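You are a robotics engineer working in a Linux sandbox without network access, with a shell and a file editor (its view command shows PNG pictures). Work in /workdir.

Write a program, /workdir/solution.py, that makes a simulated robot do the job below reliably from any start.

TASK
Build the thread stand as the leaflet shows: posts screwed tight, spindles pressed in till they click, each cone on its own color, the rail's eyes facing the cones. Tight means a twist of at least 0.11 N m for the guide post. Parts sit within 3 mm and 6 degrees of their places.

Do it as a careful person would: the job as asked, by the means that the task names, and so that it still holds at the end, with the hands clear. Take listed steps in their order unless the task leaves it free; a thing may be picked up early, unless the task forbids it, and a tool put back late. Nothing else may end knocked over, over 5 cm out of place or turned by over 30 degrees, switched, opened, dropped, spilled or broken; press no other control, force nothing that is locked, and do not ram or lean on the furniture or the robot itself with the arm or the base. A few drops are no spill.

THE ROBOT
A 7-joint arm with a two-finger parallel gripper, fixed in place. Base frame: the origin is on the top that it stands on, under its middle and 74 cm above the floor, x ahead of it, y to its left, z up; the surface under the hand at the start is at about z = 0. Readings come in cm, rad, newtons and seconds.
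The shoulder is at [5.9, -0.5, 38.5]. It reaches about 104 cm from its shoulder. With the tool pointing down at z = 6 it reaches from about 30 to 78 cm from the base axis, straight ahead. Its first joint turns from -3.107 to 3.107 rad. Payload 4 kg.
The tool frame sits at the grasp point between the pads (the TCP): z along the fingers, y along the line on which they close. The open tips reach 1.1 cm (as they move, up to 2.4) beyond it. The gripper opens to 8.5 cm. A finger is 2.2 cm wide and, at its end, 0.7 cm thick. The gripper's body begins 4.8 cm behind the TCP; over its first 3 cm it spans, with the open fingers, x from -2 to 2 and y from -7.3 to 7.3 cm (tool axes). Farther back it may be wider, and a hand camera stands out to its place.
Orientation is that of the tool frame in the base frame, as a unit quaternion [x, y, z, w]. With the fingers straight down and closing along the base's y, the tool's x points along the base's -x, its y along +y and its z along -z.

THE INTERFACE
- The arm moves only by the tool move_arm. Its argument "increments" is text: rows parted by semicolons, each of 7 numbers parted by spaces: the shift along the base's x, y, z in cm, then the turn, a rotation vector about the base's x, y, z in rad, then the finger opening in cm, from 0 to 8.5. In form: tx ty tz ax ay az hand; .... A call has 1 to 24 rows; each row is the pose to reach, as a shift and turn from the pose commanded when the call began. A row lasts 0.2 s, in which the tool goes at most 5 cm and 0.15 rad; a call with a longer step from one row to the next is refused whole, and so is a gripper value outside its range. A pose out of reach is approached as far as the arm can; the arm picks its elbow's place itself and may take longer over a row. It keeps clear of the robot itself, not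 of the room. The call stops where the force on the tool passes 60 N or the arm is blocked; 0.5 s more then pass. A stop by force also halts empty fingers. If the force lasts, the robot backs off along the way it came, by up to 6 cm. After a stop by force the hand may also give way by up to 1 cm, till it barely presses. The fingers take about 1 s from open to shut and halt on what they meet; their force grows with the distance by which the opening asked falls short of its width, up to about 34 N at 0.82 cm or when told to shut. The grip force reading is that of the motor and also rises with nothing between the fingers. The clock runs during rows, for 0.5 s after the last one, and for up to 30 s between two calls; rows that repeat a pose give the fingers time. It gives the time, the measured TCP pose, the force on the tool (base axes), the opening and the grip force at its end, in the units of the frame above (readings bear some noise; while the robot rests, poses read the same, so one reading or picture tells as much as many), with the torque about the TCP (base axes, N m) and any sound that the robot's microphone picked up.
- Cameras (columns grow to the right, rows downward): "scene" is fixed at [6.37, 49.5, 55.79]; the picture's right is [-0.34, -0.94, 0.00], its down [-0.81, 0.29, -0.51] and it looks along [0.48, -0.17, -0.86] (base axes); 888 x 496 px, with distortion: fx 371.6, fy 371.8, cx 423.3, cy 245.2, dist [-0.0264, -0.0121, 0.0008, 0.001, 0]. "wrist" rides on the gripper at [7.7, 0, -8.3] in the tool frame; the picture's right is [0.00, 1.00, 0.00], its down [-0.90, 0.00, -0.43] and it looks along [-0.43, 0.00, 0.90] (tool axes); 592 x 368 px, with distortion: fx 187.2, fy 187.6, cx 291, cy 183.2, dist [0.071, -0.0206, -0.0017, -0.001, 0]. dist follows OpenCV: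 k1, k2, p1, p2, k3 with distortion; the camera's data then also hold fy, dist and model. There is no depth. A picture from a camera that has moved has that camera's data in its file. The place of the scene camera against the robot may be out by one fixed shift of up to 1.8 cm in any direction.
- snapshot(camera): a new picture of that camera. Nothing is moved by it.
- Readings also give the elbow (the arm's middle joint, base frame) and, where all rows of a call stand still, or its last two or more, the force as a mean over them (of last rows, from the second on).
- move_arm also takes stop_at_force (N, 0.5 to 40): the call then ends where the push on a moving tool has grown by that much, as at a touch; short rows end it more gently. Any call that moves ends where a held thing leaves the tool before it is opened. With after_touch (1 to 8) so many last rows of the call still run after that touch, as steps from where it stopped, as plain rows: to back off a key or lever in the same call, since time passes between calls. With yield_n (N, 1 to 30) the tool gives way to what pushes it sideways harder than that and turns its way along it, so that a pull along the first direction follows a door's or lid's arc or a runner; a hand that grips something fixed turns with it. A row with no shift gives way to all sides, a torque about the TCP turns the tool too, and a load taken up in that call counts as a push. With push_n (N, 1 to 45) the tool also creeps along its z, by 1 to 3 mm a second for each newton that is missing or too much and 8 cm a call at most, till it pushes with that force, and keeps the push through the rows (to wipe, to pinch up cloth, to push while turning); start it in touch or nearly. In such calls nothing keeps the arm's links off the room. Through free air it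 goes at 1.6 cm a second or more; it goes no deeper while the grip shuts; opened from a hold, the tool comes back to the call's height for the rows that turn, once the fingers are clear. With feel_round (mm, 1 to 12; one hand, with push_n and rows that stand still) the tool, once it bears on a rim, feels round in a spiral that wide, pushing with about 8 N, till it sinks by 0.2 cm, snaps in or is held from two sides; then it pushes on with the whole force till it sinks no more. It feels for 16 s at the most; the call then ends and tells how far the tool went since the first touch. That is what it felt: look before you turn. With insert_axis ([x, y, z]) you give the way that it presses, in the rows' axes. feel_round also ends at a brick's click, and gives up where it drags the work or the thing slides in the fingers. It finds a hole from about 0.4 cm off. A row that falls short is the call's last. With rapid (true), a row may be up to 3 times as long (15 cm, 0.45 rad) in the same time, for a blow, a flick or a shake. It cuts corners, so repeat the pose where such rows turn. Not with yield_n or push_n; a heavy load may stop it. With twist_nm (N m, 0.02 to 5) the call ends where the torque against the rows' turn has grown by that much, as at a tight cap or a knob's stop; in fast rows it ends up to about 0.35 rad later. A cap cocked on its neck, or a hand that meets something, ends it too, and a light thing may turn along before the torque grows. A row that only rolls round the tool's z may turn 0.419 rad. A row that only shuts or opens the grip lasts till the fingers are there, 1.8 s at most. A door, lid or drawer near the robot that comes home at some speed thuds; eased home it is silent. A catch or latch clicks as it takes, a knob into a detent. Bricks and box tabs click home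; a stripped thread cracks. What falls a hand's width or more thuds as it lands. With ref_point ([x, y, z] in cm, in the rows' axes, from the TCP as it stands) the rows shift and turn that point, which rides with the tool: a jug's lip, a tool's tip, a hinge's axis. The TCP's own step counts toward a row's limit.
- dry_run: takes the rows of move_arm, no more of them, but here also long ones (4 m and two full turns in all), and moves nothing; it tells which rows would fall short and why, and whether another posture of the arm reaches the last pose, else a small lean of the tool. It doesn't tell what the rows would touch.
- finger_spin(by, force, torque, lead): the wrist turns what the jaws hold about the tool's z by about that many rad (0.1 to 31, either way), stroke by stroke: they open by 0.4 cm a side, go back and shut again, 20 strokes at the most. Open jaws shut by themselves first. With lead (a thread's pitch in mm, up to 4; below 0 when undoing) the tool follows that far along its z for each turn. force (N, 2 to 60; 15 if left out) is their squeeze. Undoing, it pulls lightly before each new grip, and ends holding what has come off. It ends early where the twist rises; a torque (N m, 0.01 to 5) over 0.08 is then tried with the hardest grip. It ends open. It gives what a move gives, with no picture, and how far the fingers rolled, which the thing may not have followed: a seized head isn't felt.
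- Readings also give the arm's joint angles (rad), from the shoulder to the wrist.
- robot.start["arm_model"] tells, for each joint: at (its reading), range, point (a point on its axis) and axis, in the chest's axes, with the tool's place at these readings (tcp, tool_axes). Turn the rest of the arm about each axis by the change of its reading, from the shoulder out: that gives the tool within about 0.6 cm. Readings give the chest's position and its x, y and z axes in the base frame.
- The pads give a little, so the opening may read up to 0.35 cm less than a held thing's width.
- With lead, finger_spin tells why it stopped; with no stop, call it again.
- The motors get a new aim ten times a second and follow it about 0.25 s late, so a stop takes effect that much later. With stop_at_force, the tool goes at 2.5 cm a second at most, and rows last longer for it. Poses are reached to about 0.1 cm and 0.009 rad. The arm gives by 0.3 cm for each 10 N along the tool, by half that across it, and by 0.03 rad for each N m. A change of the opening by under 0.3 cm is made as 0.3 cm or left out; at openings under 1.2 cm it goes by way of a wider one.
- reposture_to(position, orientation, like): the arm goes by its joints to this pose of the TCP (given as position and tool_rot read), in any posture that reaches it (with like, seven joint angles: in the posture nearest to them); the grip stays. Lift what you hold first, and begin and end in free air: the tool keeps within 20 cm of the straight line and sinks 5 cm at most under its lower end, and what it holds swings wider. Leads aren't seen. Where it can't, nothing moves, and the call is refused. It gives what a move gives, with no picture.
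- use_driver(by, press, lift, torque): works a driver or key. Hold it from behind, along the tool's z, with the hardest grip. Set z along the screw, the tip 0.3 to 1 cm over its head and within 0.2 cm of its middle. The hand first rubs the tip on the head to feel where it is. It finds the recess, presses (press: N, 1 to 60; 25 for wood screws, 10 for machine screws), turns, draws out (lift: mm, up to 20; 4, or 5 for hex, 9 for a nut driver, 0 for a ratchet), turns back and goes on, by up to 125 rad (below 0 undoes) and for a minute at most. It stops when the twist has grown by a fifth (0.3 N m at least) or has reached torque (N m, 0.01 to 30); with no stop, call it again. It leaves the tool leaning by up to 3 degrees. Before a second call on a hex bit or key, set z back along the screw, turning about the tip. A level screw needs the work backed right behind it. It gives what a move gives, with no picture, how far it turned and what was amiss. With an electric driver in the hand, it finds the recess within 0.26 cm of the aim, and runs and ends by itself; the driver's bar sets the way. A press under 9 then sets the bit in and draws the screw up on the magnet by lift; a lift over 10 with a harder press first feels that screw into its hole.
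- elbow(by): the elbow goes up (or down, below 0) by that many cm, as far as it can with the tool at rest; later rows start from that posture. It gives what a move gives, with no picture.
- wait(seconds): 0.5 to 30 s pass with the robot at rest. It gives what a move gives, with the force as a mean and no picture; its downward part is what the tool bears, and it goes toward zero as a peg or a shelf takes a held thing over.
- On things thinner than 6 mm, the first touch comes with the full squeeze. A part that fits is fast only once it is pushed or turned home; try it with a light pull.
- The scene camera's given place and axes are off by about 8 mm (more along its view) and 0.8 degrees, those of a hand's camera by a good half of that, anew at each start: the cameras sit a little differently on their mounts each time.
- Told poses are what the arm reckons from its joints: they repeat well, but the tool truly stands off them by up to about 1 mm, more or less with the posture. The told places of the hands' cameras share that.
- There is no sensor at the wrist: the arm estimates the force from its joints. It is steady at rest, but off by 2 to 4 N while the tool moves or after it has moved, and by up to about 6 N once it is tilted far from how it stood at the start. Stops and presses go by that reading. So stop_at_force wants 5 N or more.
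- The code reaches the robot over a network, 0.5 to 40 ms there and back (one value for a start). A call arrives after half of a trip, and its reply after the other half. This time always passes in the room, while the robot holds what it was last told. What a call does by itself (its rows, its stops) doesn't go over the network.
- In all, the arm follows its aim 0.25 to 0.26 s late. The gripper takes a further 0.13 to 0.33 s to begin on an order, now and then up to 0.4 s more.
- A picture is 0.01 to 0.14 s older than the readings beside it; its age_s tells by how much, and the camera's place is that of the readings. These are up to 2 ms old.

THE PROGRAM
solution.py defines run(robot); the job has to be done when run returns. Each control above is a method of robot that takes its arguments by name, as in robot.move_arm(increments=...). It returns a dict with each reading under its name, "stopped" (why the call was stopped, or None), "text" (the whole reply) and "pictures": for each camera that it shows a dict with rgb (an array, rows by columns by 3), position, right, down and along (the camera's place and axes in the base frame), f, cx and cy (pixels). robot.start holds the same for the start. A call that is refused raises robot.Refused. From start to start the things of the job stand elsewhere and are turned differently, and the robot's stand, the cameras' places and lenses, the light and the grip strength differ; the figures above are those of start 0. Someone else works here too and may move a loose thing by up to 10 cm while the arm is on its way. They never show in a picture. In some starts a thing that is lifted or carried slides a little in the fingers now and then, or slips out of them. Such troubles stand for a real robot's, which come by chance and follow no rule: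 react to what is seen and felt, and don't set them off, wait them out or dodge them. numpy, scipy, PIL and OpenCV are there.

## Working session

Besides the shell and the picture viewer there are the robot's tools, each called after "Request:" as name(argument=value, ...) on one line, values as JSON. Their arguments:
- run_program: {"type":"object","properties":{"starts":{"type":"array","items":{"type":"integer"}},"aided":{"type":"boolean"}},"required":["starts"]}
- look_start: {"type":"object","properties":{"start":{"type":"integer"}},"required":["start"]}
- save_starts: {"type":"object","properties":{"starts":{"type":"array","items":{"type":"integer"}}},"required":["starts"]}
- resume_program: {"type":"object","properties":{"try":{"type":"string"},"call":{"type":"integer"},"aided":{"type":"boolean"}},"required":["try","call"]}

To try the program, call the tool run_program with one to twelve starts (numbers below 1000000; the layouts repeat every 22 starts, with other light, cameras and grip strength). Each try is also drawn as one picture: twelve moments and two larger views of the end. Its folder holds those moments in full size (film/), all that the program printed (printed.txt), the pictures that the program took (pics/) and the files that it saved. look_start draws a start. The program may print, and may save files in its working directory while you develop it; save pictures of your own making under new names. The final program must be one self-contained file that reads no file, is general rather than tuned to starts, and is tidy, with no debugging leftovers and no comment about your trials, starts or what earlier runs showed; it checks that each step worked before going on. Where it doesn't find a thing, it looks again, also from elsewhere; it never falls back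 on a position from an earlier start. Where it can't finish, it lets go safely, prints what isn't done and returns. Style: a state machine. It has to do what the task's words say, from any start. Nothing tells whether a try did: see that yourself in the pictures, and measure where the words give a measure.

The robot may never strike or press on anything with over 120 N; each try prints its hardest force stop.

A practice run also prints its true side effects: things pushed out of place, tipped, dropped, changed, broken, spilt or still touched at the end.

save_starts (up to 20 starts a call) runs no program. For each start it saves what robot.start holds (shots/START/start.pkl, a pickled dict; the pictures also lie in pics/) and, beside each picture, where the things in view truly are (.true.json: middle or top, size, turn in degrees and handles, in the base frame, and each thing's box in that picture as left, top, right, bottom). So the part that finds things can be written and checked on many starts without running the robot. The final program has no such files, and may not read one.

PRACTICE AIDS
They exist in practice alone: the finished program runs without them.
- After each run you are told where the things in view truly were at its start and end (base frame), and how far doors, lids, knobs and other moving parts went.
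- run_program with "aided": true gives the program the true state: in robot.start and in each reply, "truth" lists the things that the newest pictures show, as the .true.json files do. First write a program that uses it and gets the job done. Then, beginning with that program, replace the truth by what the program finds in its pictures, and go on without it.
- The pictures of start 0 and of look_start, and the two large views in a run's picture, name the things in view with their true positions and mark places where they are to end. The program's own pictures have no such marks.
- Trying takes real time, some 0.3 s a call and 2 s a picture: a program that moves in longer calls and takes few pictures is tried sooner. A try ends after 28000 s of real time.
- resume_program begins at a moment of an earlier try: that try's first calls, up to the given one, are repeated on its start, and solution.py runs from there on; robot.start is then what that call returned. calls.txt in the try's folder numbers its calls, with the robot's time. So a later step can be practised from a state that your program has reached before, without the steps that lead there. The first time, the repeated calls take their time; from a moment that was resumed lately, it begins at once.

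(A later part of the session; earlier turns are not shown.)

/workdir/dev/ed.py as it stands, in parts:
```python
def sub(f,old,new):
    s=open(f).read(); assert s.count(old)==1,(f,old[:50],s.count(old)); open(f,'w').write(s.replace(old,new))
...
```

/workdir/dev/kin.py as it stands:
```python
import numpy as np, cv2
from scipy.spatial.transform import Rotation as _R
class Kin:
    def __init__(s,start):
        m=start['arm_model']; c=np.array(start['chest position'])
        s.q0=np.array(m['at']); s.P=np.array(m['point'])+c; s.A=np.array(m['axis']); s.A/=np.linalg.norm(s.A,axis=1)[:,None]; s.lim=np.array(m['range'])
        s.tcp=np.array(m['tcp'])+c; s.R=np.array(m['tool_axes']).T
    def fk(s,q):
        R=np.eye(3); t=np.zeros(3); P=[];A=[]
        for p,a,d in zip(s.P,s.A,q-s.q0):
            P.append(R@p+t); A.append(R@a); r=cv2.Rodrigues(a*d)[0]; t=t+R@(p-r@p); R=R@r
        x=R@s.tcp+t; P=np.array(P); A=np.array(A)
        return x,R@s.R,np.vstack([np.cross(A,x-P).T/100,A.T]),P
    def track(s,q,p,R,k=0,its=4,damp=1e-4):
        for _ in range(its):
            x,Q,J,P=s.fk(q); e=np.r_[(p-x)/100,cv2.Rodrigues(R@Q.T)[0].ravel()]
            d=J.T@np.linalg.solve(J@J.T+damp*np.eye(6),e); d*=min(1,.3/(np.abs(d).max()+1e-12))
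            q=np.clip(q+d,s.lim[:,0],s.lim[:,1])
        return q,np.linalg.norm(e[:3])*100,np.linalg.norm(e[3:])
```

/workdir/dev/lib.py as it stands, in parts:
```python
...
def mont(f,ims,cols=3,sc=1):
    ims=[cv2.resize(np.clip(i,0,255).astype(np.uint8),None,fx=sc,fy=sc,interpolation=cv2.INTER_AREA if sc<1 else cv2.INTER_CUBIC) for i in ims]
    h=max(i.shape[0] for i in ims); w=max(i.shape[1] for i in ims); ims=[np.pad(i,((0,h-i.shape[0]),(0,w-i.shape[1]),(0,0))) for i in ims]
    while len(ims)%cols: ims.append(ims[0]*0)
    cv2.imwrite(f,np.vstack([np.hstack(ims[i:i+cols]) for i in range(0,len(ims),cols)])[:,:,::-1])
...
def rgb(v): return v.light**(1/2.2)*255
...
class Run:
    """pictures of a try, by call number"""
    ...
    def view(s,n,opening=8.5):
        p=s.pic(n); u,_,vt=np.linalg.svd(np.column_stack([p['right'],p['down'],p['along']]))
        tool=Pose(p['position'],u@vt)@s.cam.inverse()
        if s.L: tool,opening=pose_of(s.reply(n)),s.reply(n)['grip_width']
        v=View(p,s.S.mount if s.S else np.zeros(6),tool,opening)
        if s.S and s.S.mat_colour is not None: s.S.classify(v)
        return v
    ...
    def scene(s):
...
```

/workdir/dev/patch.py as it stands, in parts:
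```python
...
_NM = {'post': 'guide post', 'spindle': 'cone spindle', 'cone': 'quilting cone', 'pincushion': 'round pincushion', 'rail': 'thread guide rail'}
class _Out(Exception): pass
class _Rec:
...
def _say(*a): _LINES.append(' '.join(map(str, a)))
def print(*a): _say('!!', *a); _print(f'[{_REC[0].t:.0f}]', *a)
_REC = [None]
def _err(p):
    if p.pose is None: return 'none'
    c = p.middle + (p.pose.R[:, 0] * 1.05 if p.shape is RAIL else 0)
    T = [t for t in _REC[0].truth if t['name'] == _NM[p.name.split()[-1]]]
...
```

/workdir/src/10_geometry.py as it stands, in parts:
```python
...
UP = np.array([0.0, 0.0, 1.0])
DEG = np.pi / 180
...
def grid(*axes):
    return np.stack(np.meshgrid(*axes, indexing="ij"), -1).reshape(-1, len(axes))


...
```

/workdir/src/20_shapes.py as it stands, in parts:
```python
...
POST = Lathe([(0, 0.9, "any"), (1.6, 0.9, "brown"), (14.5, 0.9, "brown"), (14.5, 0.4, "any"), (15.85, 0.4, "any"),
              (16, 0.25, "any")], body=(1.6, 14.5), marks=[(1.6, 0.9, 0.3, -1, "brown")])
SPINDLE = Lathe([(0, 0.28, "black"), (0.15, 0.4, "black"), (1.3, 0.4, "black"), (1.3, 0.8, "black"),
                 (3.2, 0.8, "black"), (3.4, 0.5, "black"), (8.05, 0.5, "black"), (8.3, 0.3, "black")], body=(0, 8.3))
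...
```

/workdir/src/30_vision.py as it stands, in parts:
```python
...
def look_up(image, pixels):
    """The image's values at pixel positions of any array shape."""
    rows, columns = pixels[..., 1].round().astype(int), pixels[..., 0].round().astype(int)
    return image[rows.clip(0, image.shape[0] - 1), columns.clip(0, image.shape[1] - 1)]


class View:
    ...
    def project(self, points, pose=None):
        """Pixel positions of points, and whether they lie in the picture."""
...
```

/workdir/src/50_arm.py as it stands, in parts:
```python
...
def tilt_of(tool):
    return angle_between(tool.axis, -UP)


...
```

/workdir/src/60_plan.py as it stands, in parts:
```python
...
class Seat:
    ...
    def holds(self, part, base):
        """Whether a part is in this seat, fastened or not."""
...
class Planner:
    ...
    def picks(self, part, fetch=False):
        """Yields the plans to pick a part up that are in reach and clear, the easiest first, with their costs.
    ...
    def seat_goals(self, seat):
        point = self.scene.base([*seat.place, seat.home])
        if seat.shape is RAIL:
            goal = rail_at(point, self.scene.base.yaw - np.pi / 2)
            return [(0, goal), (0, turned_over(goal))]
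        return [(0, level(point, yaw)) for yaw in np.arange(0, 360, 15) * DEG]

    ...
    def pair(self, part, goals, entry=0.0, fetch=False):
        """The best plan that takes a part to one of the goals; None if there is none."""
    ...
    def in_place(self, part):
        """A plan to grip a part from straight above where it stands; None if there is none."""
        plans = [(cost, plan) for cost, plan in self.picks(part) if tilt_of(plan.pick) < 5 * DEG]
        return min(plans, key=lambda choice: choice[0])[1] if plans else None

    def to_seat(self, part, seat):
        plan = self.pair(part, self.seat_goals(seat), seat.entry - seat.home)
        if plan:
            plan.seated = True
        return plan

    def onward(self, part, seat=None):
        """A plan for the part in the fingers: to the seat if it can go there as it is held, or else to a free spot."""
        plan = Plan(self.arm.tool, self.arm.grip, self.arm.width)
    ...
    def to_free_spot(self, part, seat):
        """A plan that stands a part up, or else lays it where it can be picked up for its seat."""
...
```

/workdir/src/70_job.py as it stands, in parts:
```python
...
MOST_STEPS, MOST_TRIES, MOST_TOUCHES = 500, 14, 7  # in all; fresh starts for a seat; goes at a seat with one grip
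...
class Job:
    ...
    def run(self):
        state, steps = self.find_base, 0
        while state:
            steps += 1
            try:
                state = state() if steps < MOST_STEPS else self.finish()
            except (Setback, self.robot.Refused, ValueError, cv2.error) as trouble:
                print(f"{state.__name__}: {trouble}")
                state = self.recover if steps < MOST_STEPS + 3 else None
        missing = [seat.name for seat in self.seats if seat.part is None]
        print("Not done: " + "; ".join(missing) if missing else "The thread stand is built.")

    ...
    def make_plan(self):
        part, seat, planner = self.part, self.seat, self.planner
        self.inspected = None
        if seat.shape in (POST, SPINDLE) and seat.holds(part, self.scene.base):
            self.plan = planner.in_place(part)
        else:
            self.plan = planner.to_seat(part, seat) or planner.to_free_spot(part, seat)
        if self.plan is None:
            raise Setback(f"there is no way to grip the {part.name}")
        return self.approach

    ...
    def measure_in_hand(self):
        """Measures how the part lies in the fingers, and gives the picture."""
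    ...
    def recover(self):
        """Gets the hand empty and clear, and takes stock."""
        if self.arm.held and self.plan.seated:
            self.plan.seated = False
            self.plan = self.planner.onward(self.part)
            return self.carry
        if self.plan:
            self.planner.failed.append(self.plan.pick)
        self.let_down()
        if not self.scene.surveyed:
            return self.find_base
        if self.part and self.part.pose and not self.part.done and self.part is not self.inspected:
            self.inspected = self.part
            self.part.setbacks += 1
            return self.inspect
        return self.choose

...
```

```bash
cd /workdir; cat dev/mock.py; cat dev/ed.py
```

```text
"""Kinematic mock: python3 dev/mock.py layout seed slip_prob [v]"""
import sys; sys.path.insert(0,'/workdir/dev')
exec(open("/workdir/dev/lib.py").read())
DS=[0,1,2,8,12,15,17,18,23,26,31,33]
import copy, traceback
from kin import Kin
CAM=Pose(CAMERA,np.column_stack([[0,1,0],unit(np.array([-.9,0,-.43])),unit(np.array([-.43,0,.9]))]))
W=None
class View:
    def __init__(s,picture,mount,tool=None,opening=None):
        s.pose=tool@CAM if tool else Pose([6.4,49.5,55.8],np.column_stack([[-.34,-.94,0],[-.81,.29,-.51],[.48,-.17,-.86]])); s.tool=tool
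        s.state=[(p,p.pose) for p in W.S.parts]
    def sees(s,pt):
        q=s.pose.local(pt); return q[2]>1 and abs(q[0]/q[2])<1.45 and abs(q[1]/q[2])<.9
def noisy(pose,sd=.05): return pose.shifted(W.rng.normal(0,sd,3))
def truths(part,views):
    for v in views[::-1]:
        for p,pose in v.state:
            if p.name==part.name and v.sees(pose(UP*p.shape.length/2)): yield pose
def as_seen(part,pose,like=None):
    if part.shape is RAIL:
        if like is not None and like.axis@pose.axis<0: pose=turned_over(pose)
        return noisy(pose)
    ref=like or along(pose.p,pose.axis)
    return noisy(Pose(pose.p,swing(ref.axis,pose.axis)@ref.R))
mid=lambda part,pose:pose(UP*part.shape.length/2)
def m_search(s,part,views,near=None,radius=np.inf):
    part.pose=None
    for pose in truths(part,views):
        if all(np.linalg.norm(o.middle-mid(part,pose))>1.5 for o in s.others(part) if o.name==part.name) and (near is None or np.linalg.norm((mid(part,pose)-near)[:2])<radius):
            part.pose=as_seen(part,pose); return True
    return False
def m_measure(s,part,views,rough=False):
    for pose in truths(part,views):
        if np.linalg.norm(mid(part,pose)-part.middle)<(2 if rough else 1) and abs(pose.axis@part.pose.axis)>.95:
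            part.pose=as_seen(part,pose,part.pose); return .8
    return .1
def m_held(s,part,tool,view):
    if W.held: part.pose=as_seen(part,W.held.pose,part.pose); return .7
    return .1
def m_missing(s,part,view):
    return view.sees(part.middle) and np.linalg.norm(part.middle-view.pose.p)<50 and not any(np.linalg.norm(mid(part,p)-part.middle)<3 for p in truths(part,[view]))
def m_track(s,views):
    if any(v.sees(W.S.base.p) for v in views): s.move_base(W.S.base.shifted(W.rng.normal(0,.02,3)*[1,1,0])); return True
    return False
Scene.search,Scene.measure,Scene.measure_held,Scene.is_missing,Scene.track_base=m_search,m_measure,m_held,m_missing,m_track
Scene.classify=lambda s,v:None; Scene.learn_colour=lambda s,v:None
search_base=lambda v,m,r:(W.S.base,.9); search_mat=lambda v,m:(W.S.mat,.9); search_bank=lambda v,m:W.S.bank
calibrate=lambda v,b:(np.zeros(6),W.S.base,.1)
def square(p,tool,y):
    if p.shape is not RAIL: return y
    k=int(abs(p.pose.R[:,1]@tool.R[:,1])>.7); n=p.pose.R[:,k]*np.sign(p.pose.R[:,k]@tool.R[:,1]); R=swing(n,tool.R[:,1]); c=p.middle
    p.pose=Pose(c+R@(p.pose.p-c),R@p.pose.R); return tool.local(c)[1]+np.array([-1,1])*RAIL.half[k]
class World:
    mock=1
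    class Refused(Exception): pass
    def __init__(s,lay,seed,slip):
        s.rng=np.random.default_rng(seed*100+lay); s.slip=slip; s.t=0; s.held=None; s.width=8.5; s.heard=None; s.F=0; s.mingap=(9,''); s.events=[]
        S=s.S=pickle.load(open(f'/workdir/dev/world{lay}.pkl','rb'))
        s.S=Scene(); s.S.base=Pose(*S['base']); s.S.mat=Pose(*S['mat']); s.S.bank=Bank(s.S.mat,*S['bank']); s.S.surveyed=True
        for p,q in zip(s.S.parts,S['parts']): p.pose=Pose(*q)
        s.S.add_holder(s.S.posts); s.S.add_holder(s.S.spindles)
        s.start=dict(S['start']); s.tool=s.aim=pose_of(s.start); s.q=np.array(s.start['joint angles']); s.K=Kin(s.start); s.q=s.K.track(s.q,s.tool.p,s.tool.R)[0]; s.dry=0; s.minq6=9
        s.kin=Arm(s,s.S); s.seats=seats_of(s.S); s.fast=set()
    def reply(s,stopped=None,**k):
        r=dict(time_s=s.t,position=list(np.round(s.tool.p+s.rng.normal(0,.03,3),2)),tool_rot=list(Rotation.from_matrix(s.tool.R).as_quat()),contact_force=[0,0,round(s.F,1)],grip_width=round(s.width,2),stopped=stopped,heard=s.heard,text='',**k)
        r['joint angles']=list(s.q); s.heard=None; return r
    def snapshot(s,camera):
        return dict(pictures={camera:dict(rgb=np.zeros((2,2,3),np.uint8))},truth=[dict(name=_NM[p.name.split()[-1]],centre=p.middle+(p.pose.R[:,0]*1.05 if p.shape is RAIL else 0),tilt=round(angle_between(p.pose.axis,UP)/DEG)) for p in s.S.parts])
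    def parse(s,inc,limit):
        rows=np.array([r.split() for r in inc.split(';')],float); assert 1<=len(rows)<=24,len(rows)
        poses=[Pose(s.aim.p+r[:3],rot(r[3:6])@s.aim.R) for r in rows]
        for a,b in zip([s.aim]+poses,poses):
            if limit and (np.linalg.norm(a.p-b.p)>5 or np.linalg.norm(rotvec(a.R@b.R.T))>.15): s.events.append('REFUSED'); raise s.Refused('step too long')
        return poses,rows[:,6]
    def dry_run(s,increments):
        poses,_=s.parse(increments,False); q=s.q; bad=False; s.dry+=1; a=s.aim
        for p in poses:
            n=int(np.linalg.norm(rotvec(p.R@a.R.T))/.15)+1
            for t in np.arange(1,n+1)/n: q,e,f=s.K.track(q,a.p+t*(p.p-a.p),rot(t*rotvec(p.R@a.R.T))@a.R,its=5)
            a=p; bad|=e>.3 or f>.02
        return dict(text='rows fall short' if bad else 'ok')
    def floor_gap(s,part,pose):
        """height of a part over its support, and the seat it is in"""
        S=s.S; loc=S.base.inverse()@pose; best=None
        for seat in s.seats:
            if seat.shape is RAIL and part.shape is RAIL:
                h=np.array(sorted(loc(RAIL.hole_centres),key=lambda h:h[0])); off=np.linalg.norm(h[:,:2]-STUDS,axis=1).max(); z=h[:,2].min()-.65
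                if off<1.2 and z>14: return z-(seat.home if off<.12 or z<15.7 else seat.entry),seat
            elif part.name==seat.parts[0].name and pose.axis[2]>.99:
                off=np.linalg.norm(loc.p[:2]-seat.place); tol={POST:.15,SPINDLE:.08,CUSHION:.12}.get(part.shape,.4)
                if off<.9: return loc.p[2]-((seat.home-.15*(part in s.fast and part.shape is SPINDLE)) if off<tol or loc.p[2]<seat.entry-.3 else seat.entry),seat
        if pose.axis[2]>.98:
            g=float(S.ground(pose.p)); return pose.p[2]-g+(1.4 if g==HOLDER_TOP and part.shape in(POST,SPINDLE) else 0),None
        b=part.shape.balls(); c=pose(b[:,:3]); return (c[:,2]-b[:,3]-S.ground(c)).min(),None
    def drop(s,part,msg):
        for _ in range(300):
            c=part.middle+s.rng.normal(0,4,3); lying=s.rng.random()<(.95 if part.shape in(POST,SPINDLE,RAIL) else .6) or part.shape is RAIL
            if lying:
                o,a=s.S.lying(part.shape,c[None],heading(s.rng.uniform(0,7))[None]); pose=along(o[0],a[0])
                if part.shape is RAIL and s.rng.random()<.5: pose=pose@level([0,0,0],np.pi)
            else: pose=Pose(at_height(c,s.S.ground(c)))
            b=part.shape.balls()
            if s.S.clearance(pose(b[:,:3])+.12*UP,b[:,3],[part],10)>0: break
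        part.pose=pose; s.events.append(f'{msg} {part.name} {"lying" if lying else "up"} z{part.middle[2]:.1f}'); _say('   WORLD',s.events[-1],part.middle)
    def fingers(s,want):
        if s.held and want>s.width+.2:
            p,s.held=s.held,None; gap,seat=s.floor_gap(p,p.pose)
            if gap>1.2 or (not seat and p.upright and p.shape in(POST,SPINDLE) and s.S.ground(p.pose.p)!=HOLDER_TOP): s.drop(p,'DROPPED')
            else: p.pose=p.pose.shifted(-gap*UP)
        if want<s.width and not s.held:
            for p in s.S.parts:
                pts=s.tool(grid([-1,0,1],np.arange(-4.2,4.2,.05),[-1,0,1,1.8])); inside=p.distance(pts)<=.001
                if inside.any():
                    y=s.tool.local(pts[inside])[:,1]
                    if want<np.ptp(y) and np.abs(y).max()<s.width/2+.1:
                        y=square(p,s.tool,y); p.pose=p.pose.shifted(-s.tool.R[:,1]*(y.max()+y.min())/2); s.held=p; s.grip=s.tool.inverse()@p.pose; s.width=np.ptp(y); s.z0=s.tool.p[2]; s.will=s.rng.random()<s.slip; s.when=s.rng.uniform(2,40); s.went=0
        if not s.held: s.width=want
    def move_arm(s,increments,stop_at_force=None,push_n=None,feel_round=None,insert_axis=None):
        poses,hands=s.parse(increments,True); s.t+=.5; s.fingers(hands[0]); F0=s.F
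        if feel_round and s.held:
            s.t+=10; gap,seat=s.floor_gap(s.held,s.held.pose); off=(s.S.base([*seat.place,0])-s.held.pose.p)*[1,1,0] if seat else UP
            if np.linalg.norm(off)<.35:
                s.tool=s.aim=s.tool.shifted(off); s.tool=s.aim=s.tool.shifted(-s.floor_gap(s.held,s.tool@s.grip)[0]*UP); s.held.pose=s.tool@s.grip
                return s.reply('it sank and bears again')
            return s.reply()
        for goal in poses:
            a=s.aim; n=int(np.linalg.norm(goal.p-a.p)/(.1 if stop_at_force else 1))+1; s.t+=.2
            for t in np.arange(1,n+1)/n:
                last=s.tool; s.aim=s.tool=Pose(a.p+t*(goal.p-a.p),rot(t*rotvec(goal.R@a.R.T))@a.R); s.F=0
                if t==1:
                    s.q,e,f=s.K.track(s.q,s.tool.p,s.tool.R,its=6); s.minq6=min(s.minq6,s.q[5])
                    if e>.3 or f>.02: s.events.append(f'OUT OF REACH {_REC[0].n} {s.q.round(1)}')
                if s.held:
                    p=s.held; gap,seat=s.floor_gap(p,s.tool@s.grip)
                    if p in s.fast: gap=(s.tool@s.grip).p[2]-p.pose.p[2]; s.tool=s.tool.shifted(-gap*UP); s.F=-18*gap
                    elif gap<0: s.tool=s.tool.shifted(-gap*UP); s.F=-18*gap
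                    if seat and p.shape is SPINDLE and s.F>25 and p not in s.fast and (s.tool@s.grip).p[2]-s.S.base.p[2]<-1: s.fast.add(p); s.heard='snap'
                    p.pose=s.tool@s.grip; s.went+=np.linalg.norm(s.tool.p-last.p)
                    if s.will and s.went>s.when and gap>1.5:
                        s.held=None; s.width=0; s.drop(p,'slip'); s.aim=s.tool; return s.reply('the held thing left the tool')
                    if s.F>60 or stop_at_force and s.F-F0>stop_at_force: s.aim=s.tool; s.F=0; return s.reply('the force on the tool changed')
                if t==1:
                    b=hand_balls(s.width); c=s.tool(b[:,:3]); r=b[:,3]
                    for o in s.S.others(s.held):
                        g=(o.distance(c)-r).min()
                        if s.held and not(seat and (o.shape is SPINDLE or o.shape is POST and p.shape is RAIL)):
                            own=p.shape.balls(); g=min(g,(o.distance(p.pose(own[:,:3]))-own[:,3]).min())
                        if g<s.mingap[0] and s.width>.1: s.mingap=(round(float(g),2),o.name,_REC[0].n)
                    g=min((c[:,2]-r-s.S.ground(c)).min(),(s.S.bank.distance(c)-r).min())
                    if g<s.mingap[0]: s.mingap=(round(float(g),2),'ground',_REC[0].n)
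        return s.reply()
    def finger_spin(s,by,lead,torque):
        p=s.held; s.t+=120; s.held=None; s.width+=.8
        if p and s.floor_gap(p,p.pose)[1] and p.pose.p[2]-s.S.base.p[2]<.6:
            d=s.S.base.p[2]-p.pose.p[2]; p.pose=p.pose.shifted(d*UP); s.tool=s.aim=s.tool.shifted(d*UP); s.fast.add(p)
            return s.reply('the twist at the wrist rose to the torque asked for',**{'fingers rolled':25 if d<-.2 else .5})
        if p: s.drop(p,'SPUN OFF')
        return s.reply('the grip shut on nothing',**{'fingers rolled':1})
    def elbow(s,by):
        for _ in range(60):
            if abs(s.q[2])<.25: break
            n=np.linalg.svd(s.K.fk(s.q)[2])[2][-1]; q,e,f=s.K.track(s.q-.05*n*np.sign(n[2]*s.q[2]),s.tool.p,s.tool.R)
            if e>.1 or f>.01: break
            s.q=q
        s.t+=4; return s.reply()
_src=open('/workdir/dev/patch.py').read().replace('_LIMIT = 1300','_LIMIT = 4000'); exec(_src)
def one(lay,seed,slip,verbose=False):
    global W
    W=World(lay,seed,slip); _print(f'--- layout {lay} seed {seed}')
    try: run(W)
    except Exception: _print("".join(traceback.format_exc().splitlines(True)[-7:]))
    bad=[seat.name for seat in W.seats if not any(seat.holds(p,W.S.base) and (p in W.fast or p.shape not in(POST,SPINDLE)) for p in seat.parts)]
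    _print('RESULT',lay,seed,'OK' if not bad else f'FAIL {len(bad)} {bad[0]}','gap',W.mingap,'dry',W.dry,f'q6 {W.minq6:.2f}',[e for i,e in enumerate(W.events) if e not in W.events[i-1:i]])
    open(f'/tmp/mock_{lay}_{seed}.txt','w').write('\n'.join(_LINES))
if __name__=='__main__':
    for lay in (sorted(DS) if sys.argv[1]=='all' else map(int,sys.argv[1].split(','))): one(lay,int(sys.argv[2]),float(sys.argv[3]))
def sub(f,old,new):
    s=open(f).read(); assert s.count(old)==1,(f,old[:50],s.count(old)); open(f,'w').write(s.replace(old,new))
def cut(f,a,b,new):
    s=open(f).read(); i=s.index(a); j=s.index(b,i) if b else len(s); open(f,'w').write(s[:i]+new+s[j:])
G,SH,V,SC,A,P,J=['/workdir/src/'+n+'.py' for n in ('10_geometry','20_shapes','30_vision','40_scene','50_arm','60_plan','70_job')]
```

```bash
cd /workdir; ls v | head -80; ls runs/019_start7/film
```

```text
a.png
b.png
c.png
m0.png
m1.png
m2.png
m3.png
00_0s.png
01_12s.png
02_55s.png
03_75s.png
04_93s.png
05_220s.png
06_246s.png
07_291s.png
08_386s.png
09_498s.png
10_585s.png
11_683s.png
```

```bash
cd /workdir; python3 - <<'EOF'
import cv2
im=cv2.imread('runs/019_start7/film/00_0s.png'); print(im.shape)
c=im[40:370,480:730]
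c=cv2.rotate(c,cv2.ROTATE_90_COUNTERCLOCKWISE)
cv2.imwrite('v/a.png',cv2.resize(c,None,fx=4,fy=4,interpolation=cv2.INTER_CUBIC))
EOF
```

```text
(400, 640, 3)
```

View /workdir/v/a.png

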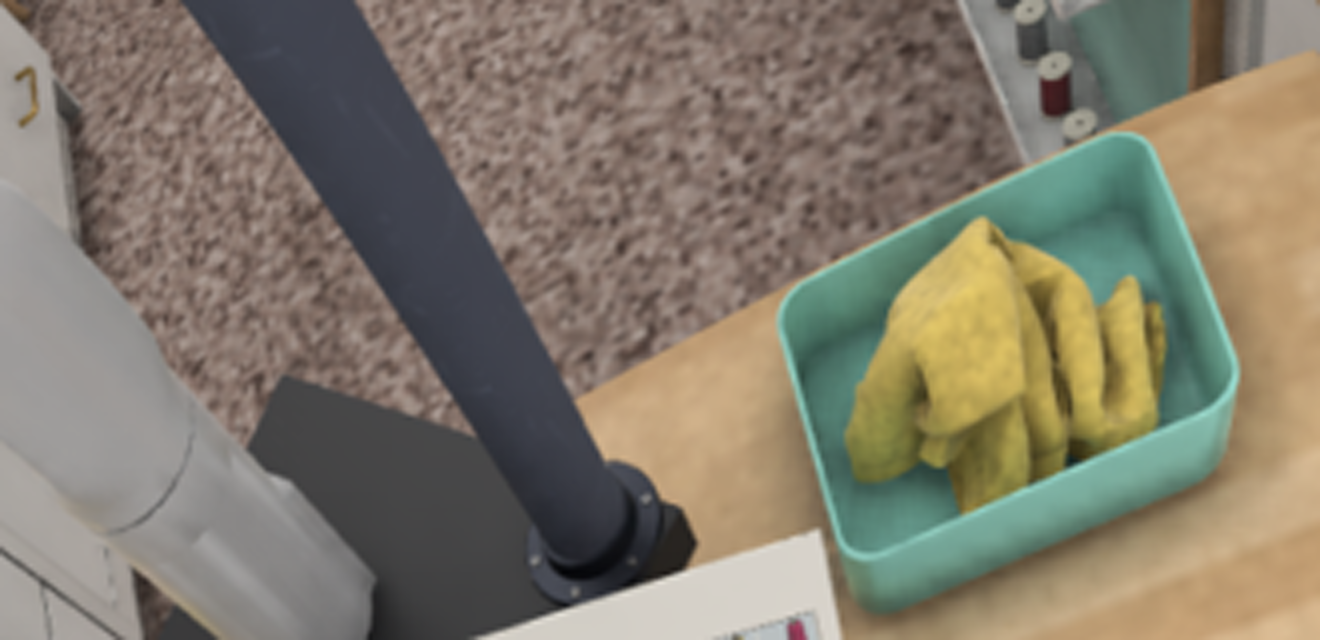

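```bash
cd /workdir; cat > /tmp/a.py <<'EOF'
exec(open('/workdir/dev/lib.py').read())
R=Run('019_start7')
S=R.scene()
t=[t for t in R.L[0][2]['truth'] if 'leaflet' in t['name']][0]; print(t)
c=np.array(t['centre']); x=S.mat.R[:,0]; y=S.mat.R[:,1]
best=[]
for lean in (60,):
    up=y*np.cos(lean*DEG)+UP*np.sin(lean*DEG)
    for n in R.files:
        if 'wrist' not in R.files[n]: continue
        v=R.view(n)
        pts=c+grid(np.arange(-18,18,2.),np.arange(-14,14,2.))@np.array([x,up])
        px,ok=v.project(pts); ok&=look_up(v.hand,px)==0
        if ok.sum()>100: best.append((cv2.contourArea(cv2.convexHull(px[ok].astype(np.float32))),n))
best.sort(reverse=True); print(best[:6])
ims=[]
for a,n in best[:4]:
    v=R.view(n)
    g=grid(np.arange(16,-16,-.05),np.arange(21,-21,-.05)); pts=c+g@np.array([up,x])
    px,ok=v.project(pts); im=cv2.remap(rgb(v),px.reshape(640,840,2).astype(np.float32),None,cv2.INTER_CUBIC); ims.append(im*ok.reshape(640,840,1))
mont('/workdir/v/a.png',ims,2,.9)
EOF
OMP_NUM_THREADS=1 python3 /tmp/a.py
```

```text
{'name': 'thread stand leaflet', 'centre': [15.2, 25.6, 13.3], 'size': [42.0, 19.3, 26.5], 'yaw': 126.0, 'tilt': 0, 'foot_top_z': [0.0, 26.5]}
[(46161.43370924467, 112), (45636.28786605985, 118), (40952.926505514595, 14), (36159.32976092397, 296), (36149.486298155054, 287), (35769.94879259891, 50)]
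```

View /workdir/v/a.png

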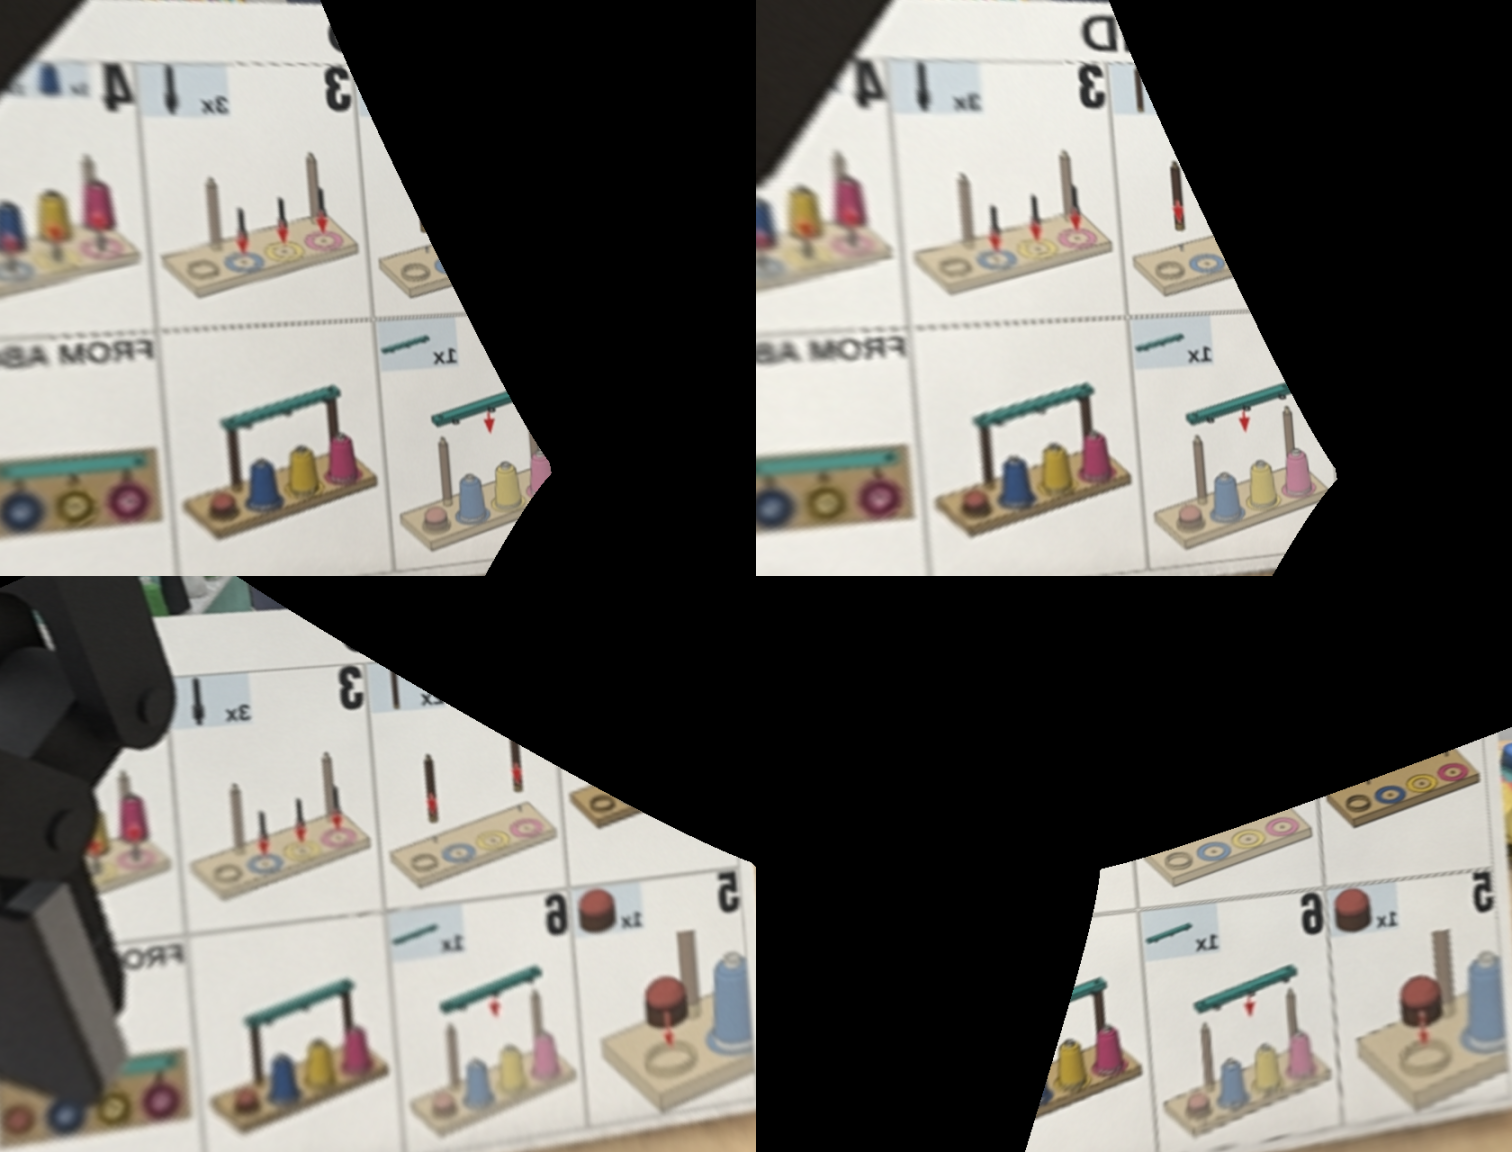

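```bash
cd /workdir; cp -r src /tmp/src_019; cat > /tmp/e.py <<'EOF'
exec(open('/workdir/dev/ed.py').read())
sub(J,'''        """Gets the hand empty and clear, and takes stock."""
        if self.arm.held and self.plan.seated:
            self.plan.seated = False
            self.plan = self.planner.onward(self.part)
            return self.carry
''','''        """Has another go with what is held, or puts it by; or else gets the hand empty and clear, and takes stock."""
        if self.arm.held and self.plan.seated:
            self.touches += 3
            self.plan.seated = self.touches < MOST_TOUCHES
            self.measure_in_hand()
            if not self.plan.seated:
                self.plan = self.planner.onward(self.part)
            return self.carry
''')
sub(J,'''            except (Setback, self.robot.Refused, ValueError, cv2.error) as trouble:
''','''            except Exception as trouble:  # whatever it is, the hand must not be left holding or touching a part
''')
sub(P,'''        plans = [(cost, plan) for cost, plan in self.picks(part) if tilt_of(plan.pick) < 5 * DEG]
        return min(plans, key=lambda choice: choice[0])[1] if plans else None

    def to_seat(self, part, seat):
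        plan = self.pair(part, self.seat_goals(seat), seat.entry - seat.home)
        if plan:
''','''        plans = [(cost, plan) for cost, plan in self.picks(part) if tilt_of(plan.pick) < 5 * DEG]
        return min(plans, key=lambda choice: choice[0])[1] if plans else None

    def to_seat(self, part, seat):
        """A plan that brings a part to a seat, or grips it again where it sits there unfastened; or None."""
        if seat.shape in (POST, SPINDLE) and seat.holds(part, self.scene.base):
            plan = self.in_place(part)
        else:
            plan = self.pair(part, self.seat_goals(seat), seat.entry - seat.home)
        if plan:
''')
sub(J,'''        part, seat, planner = self.part, self.seat, self.planner
        self.inspected = None
        if seat.shape in (POST, SPINDLE) and seat.holds(part, self.scene.base):
            self.plan = planner.in_place(part)
        else:
            self.plan = planner.to_seat(part, seat) or planner.to_free_spot(part, seat)
        if self.plan is None:
''','''        part, seat, planner = self.part, self.seat, self.planner
        self.inspected = None
        self.plan = planner.to_seat(part, seat)
        if self.plan is None and not seat.holds(part, self.scene.base):
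            self.plan = planner.to_free_spot(part, seat)
        if self.plan is None:
''')
sub('/workdir/dev/patch.py','class _Out(Exception)','class _Out(BaseException)')
sub('/workdir/dev/patch.py',"def print(*a): _say('!!', *a);","def print(*a):\n    import sys, traceback\n    e = sys.exc_info()[1]\n    if e is not None and not isinstance(e, (Setback, _REC[0].Refused)): _say(traceback.format_exc()); _print('BUG', traceback.format_exc()[-400:])\n    _say('!!', *a);")
EOF
python3 /tmp/e.py; awk 'length>120{print FILENAME":"FNR": "length}' src/*.py | wc -l; awk 'length>120{print FILENAME":"FNR": "$0}' src/*.py
```

```text
26
src/20_shapes.py:191:     return Lathe([(0, 2.68, "any"), (0.3, 2.68, "shaded"), (0.3, 2.38, "shaded"), (0.76, 2.58, colour), (7.96, 2.05, colour),
src/30_vision.py:47:         self.hand = HIDDEN * self.paint([self.tool(piece) for piece in hand_pieces(self.opening)] if self.tool else [], 2)
src/30_vision.py:88:         self.shares.update(vivid=self.share(RINGS), light=1.5 * colour[..., 2], warm=2 * (colour[..., 0] - colour[..., 1]))
src/30_vision.py:109:         points, pixels, normals, materials, lines, free = (a[keep] for a in (points, pixels, normals, materials, lines, free))
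src/30_vision.py:110:         profiles = cv2.remap(self.light, lines.astype(np.float32), None, cv2.INTER_LINEAR, borderMode=cv2.BORDER_REPLICATE)
src/30_vision.py:206:         seen = inside * (state < HIDDEN) * np.r_[[0.05] * 12, 0.2, 0.2] * (middles[:, [*range(6), *range(8)], 2] > floor)
src/30_vision.py:220:         merit = likeness(shape, freedom.frame(turns.apply(origin) + steps[:, :3]), turns.apply(axis) @ freedom.frame.R.T,
src/30_vision.py:304:             return np.concatenate([((view.project(base_at(y)(points), view.told.nudged(y[:6] * spreads[:6]))[0] - pixels)
src/30_vision.py:305:                                     * normals).sum(-1) for view, (points, pixels, normals, _) in zip(views, found)] + [0.3 * y])
src/40_scene.py:83:         values, ok = view.sample(view.colour, frame(grid(np.arange(-half[0], half[0]), np.arange(-half[1], half[1]), [0])))
src/40_scene.py:186:                 pose = fit_edges(shape, pose, freedom(0.5, 0.5 * askew, 0.05 * askew, 0.1), views, covers, (9, 6, 4), floor)[0]
src/40_scene.py:189:             pose, lean = rest or pose, 0.03 if rest is None else 0.01 if shape in (POST, SPINDLE) or not upright else 0.002
src/40_scene.py:190:             pose, met = fit_edges(shape, pose, freedom(0.5, 0.05 if rest else 0.3, lean, 0.08), views, covers, floor=floor)
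src/40_scene.py:254:                    key=lambda trial: sum(max(contrast(trial, view, shift) for shift in (-0.3, 0, 0.3)) for view in views))
src/50_arm.py:183:                 if self.gaps(self.line(stops, 1.2) or tools).min() > margin and self.linkage.follows(self.joints, tools):
src/50_arm.py:280:             parallaxes = [angle_between(across @ (tool(CAMERA) - target), across @ (view.pose.p - target)) for view in unlike]
src/60_plan.py:22:         return angle_between(pose.axis, UP) < 5 * DEG and pose.p[2] < self.sunk and np.linalg.norm(pose.p[:2] - self.place) < play
src/60_plan.py:27:     return [*(Seat("a guide post screwed onto its stud", scene.posts, stud, STUD_HEIGHT, 0.75, THREAD) for stud in STUDS),
src/60_plan.py:55:         self.goal, self.seated = None, False  # the part's pose at the end (none if it stays), and whether it is its seat
src/60_plan.py:65:         """Yields (cost, tool pose in the part's frame, width) for the ways to hold a part; more if it is only fetched."""
src/60_plan.py:102:                 if needed < 7.4 and tilt_of(pick) < MOST_TILT and arm.reaches(pick) and arm.reaches(pick.shifted(2 * UP)):
src/60_plan.py:105:                                   if np.linalg.norm(old.p - pick.p) < 2 and np.linalg.norm(rotvec(old.R @ pick.R.T)) < 0.4)
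src/60_plan.py:107:                                     + 0.1 * abs(arm.roll(pick) - arm.roll(arm.tool)), len(choices), hold, pick, width, needed))
src/60_plan.py:141:                 choices.append((cost + (roll / 2.2) ** 4 + 0.15 * abs(roll - arm.roll(plan.pick)), len(choices), goal, tool))
src/60_plan.py:146:             ways = [tool.shifted(h * UP) for h in np.arange(0, entry + 3, 1.5)] + [tool.shifted(-h * tool.axis) for h in (2, 4, 6)]
src/60_plan.py:163:         room = np.min([solid.distance(spots + 0.5 * UP) for solid in [scene.board(), *scene.holders, *scene.others(part)]], 0)
```

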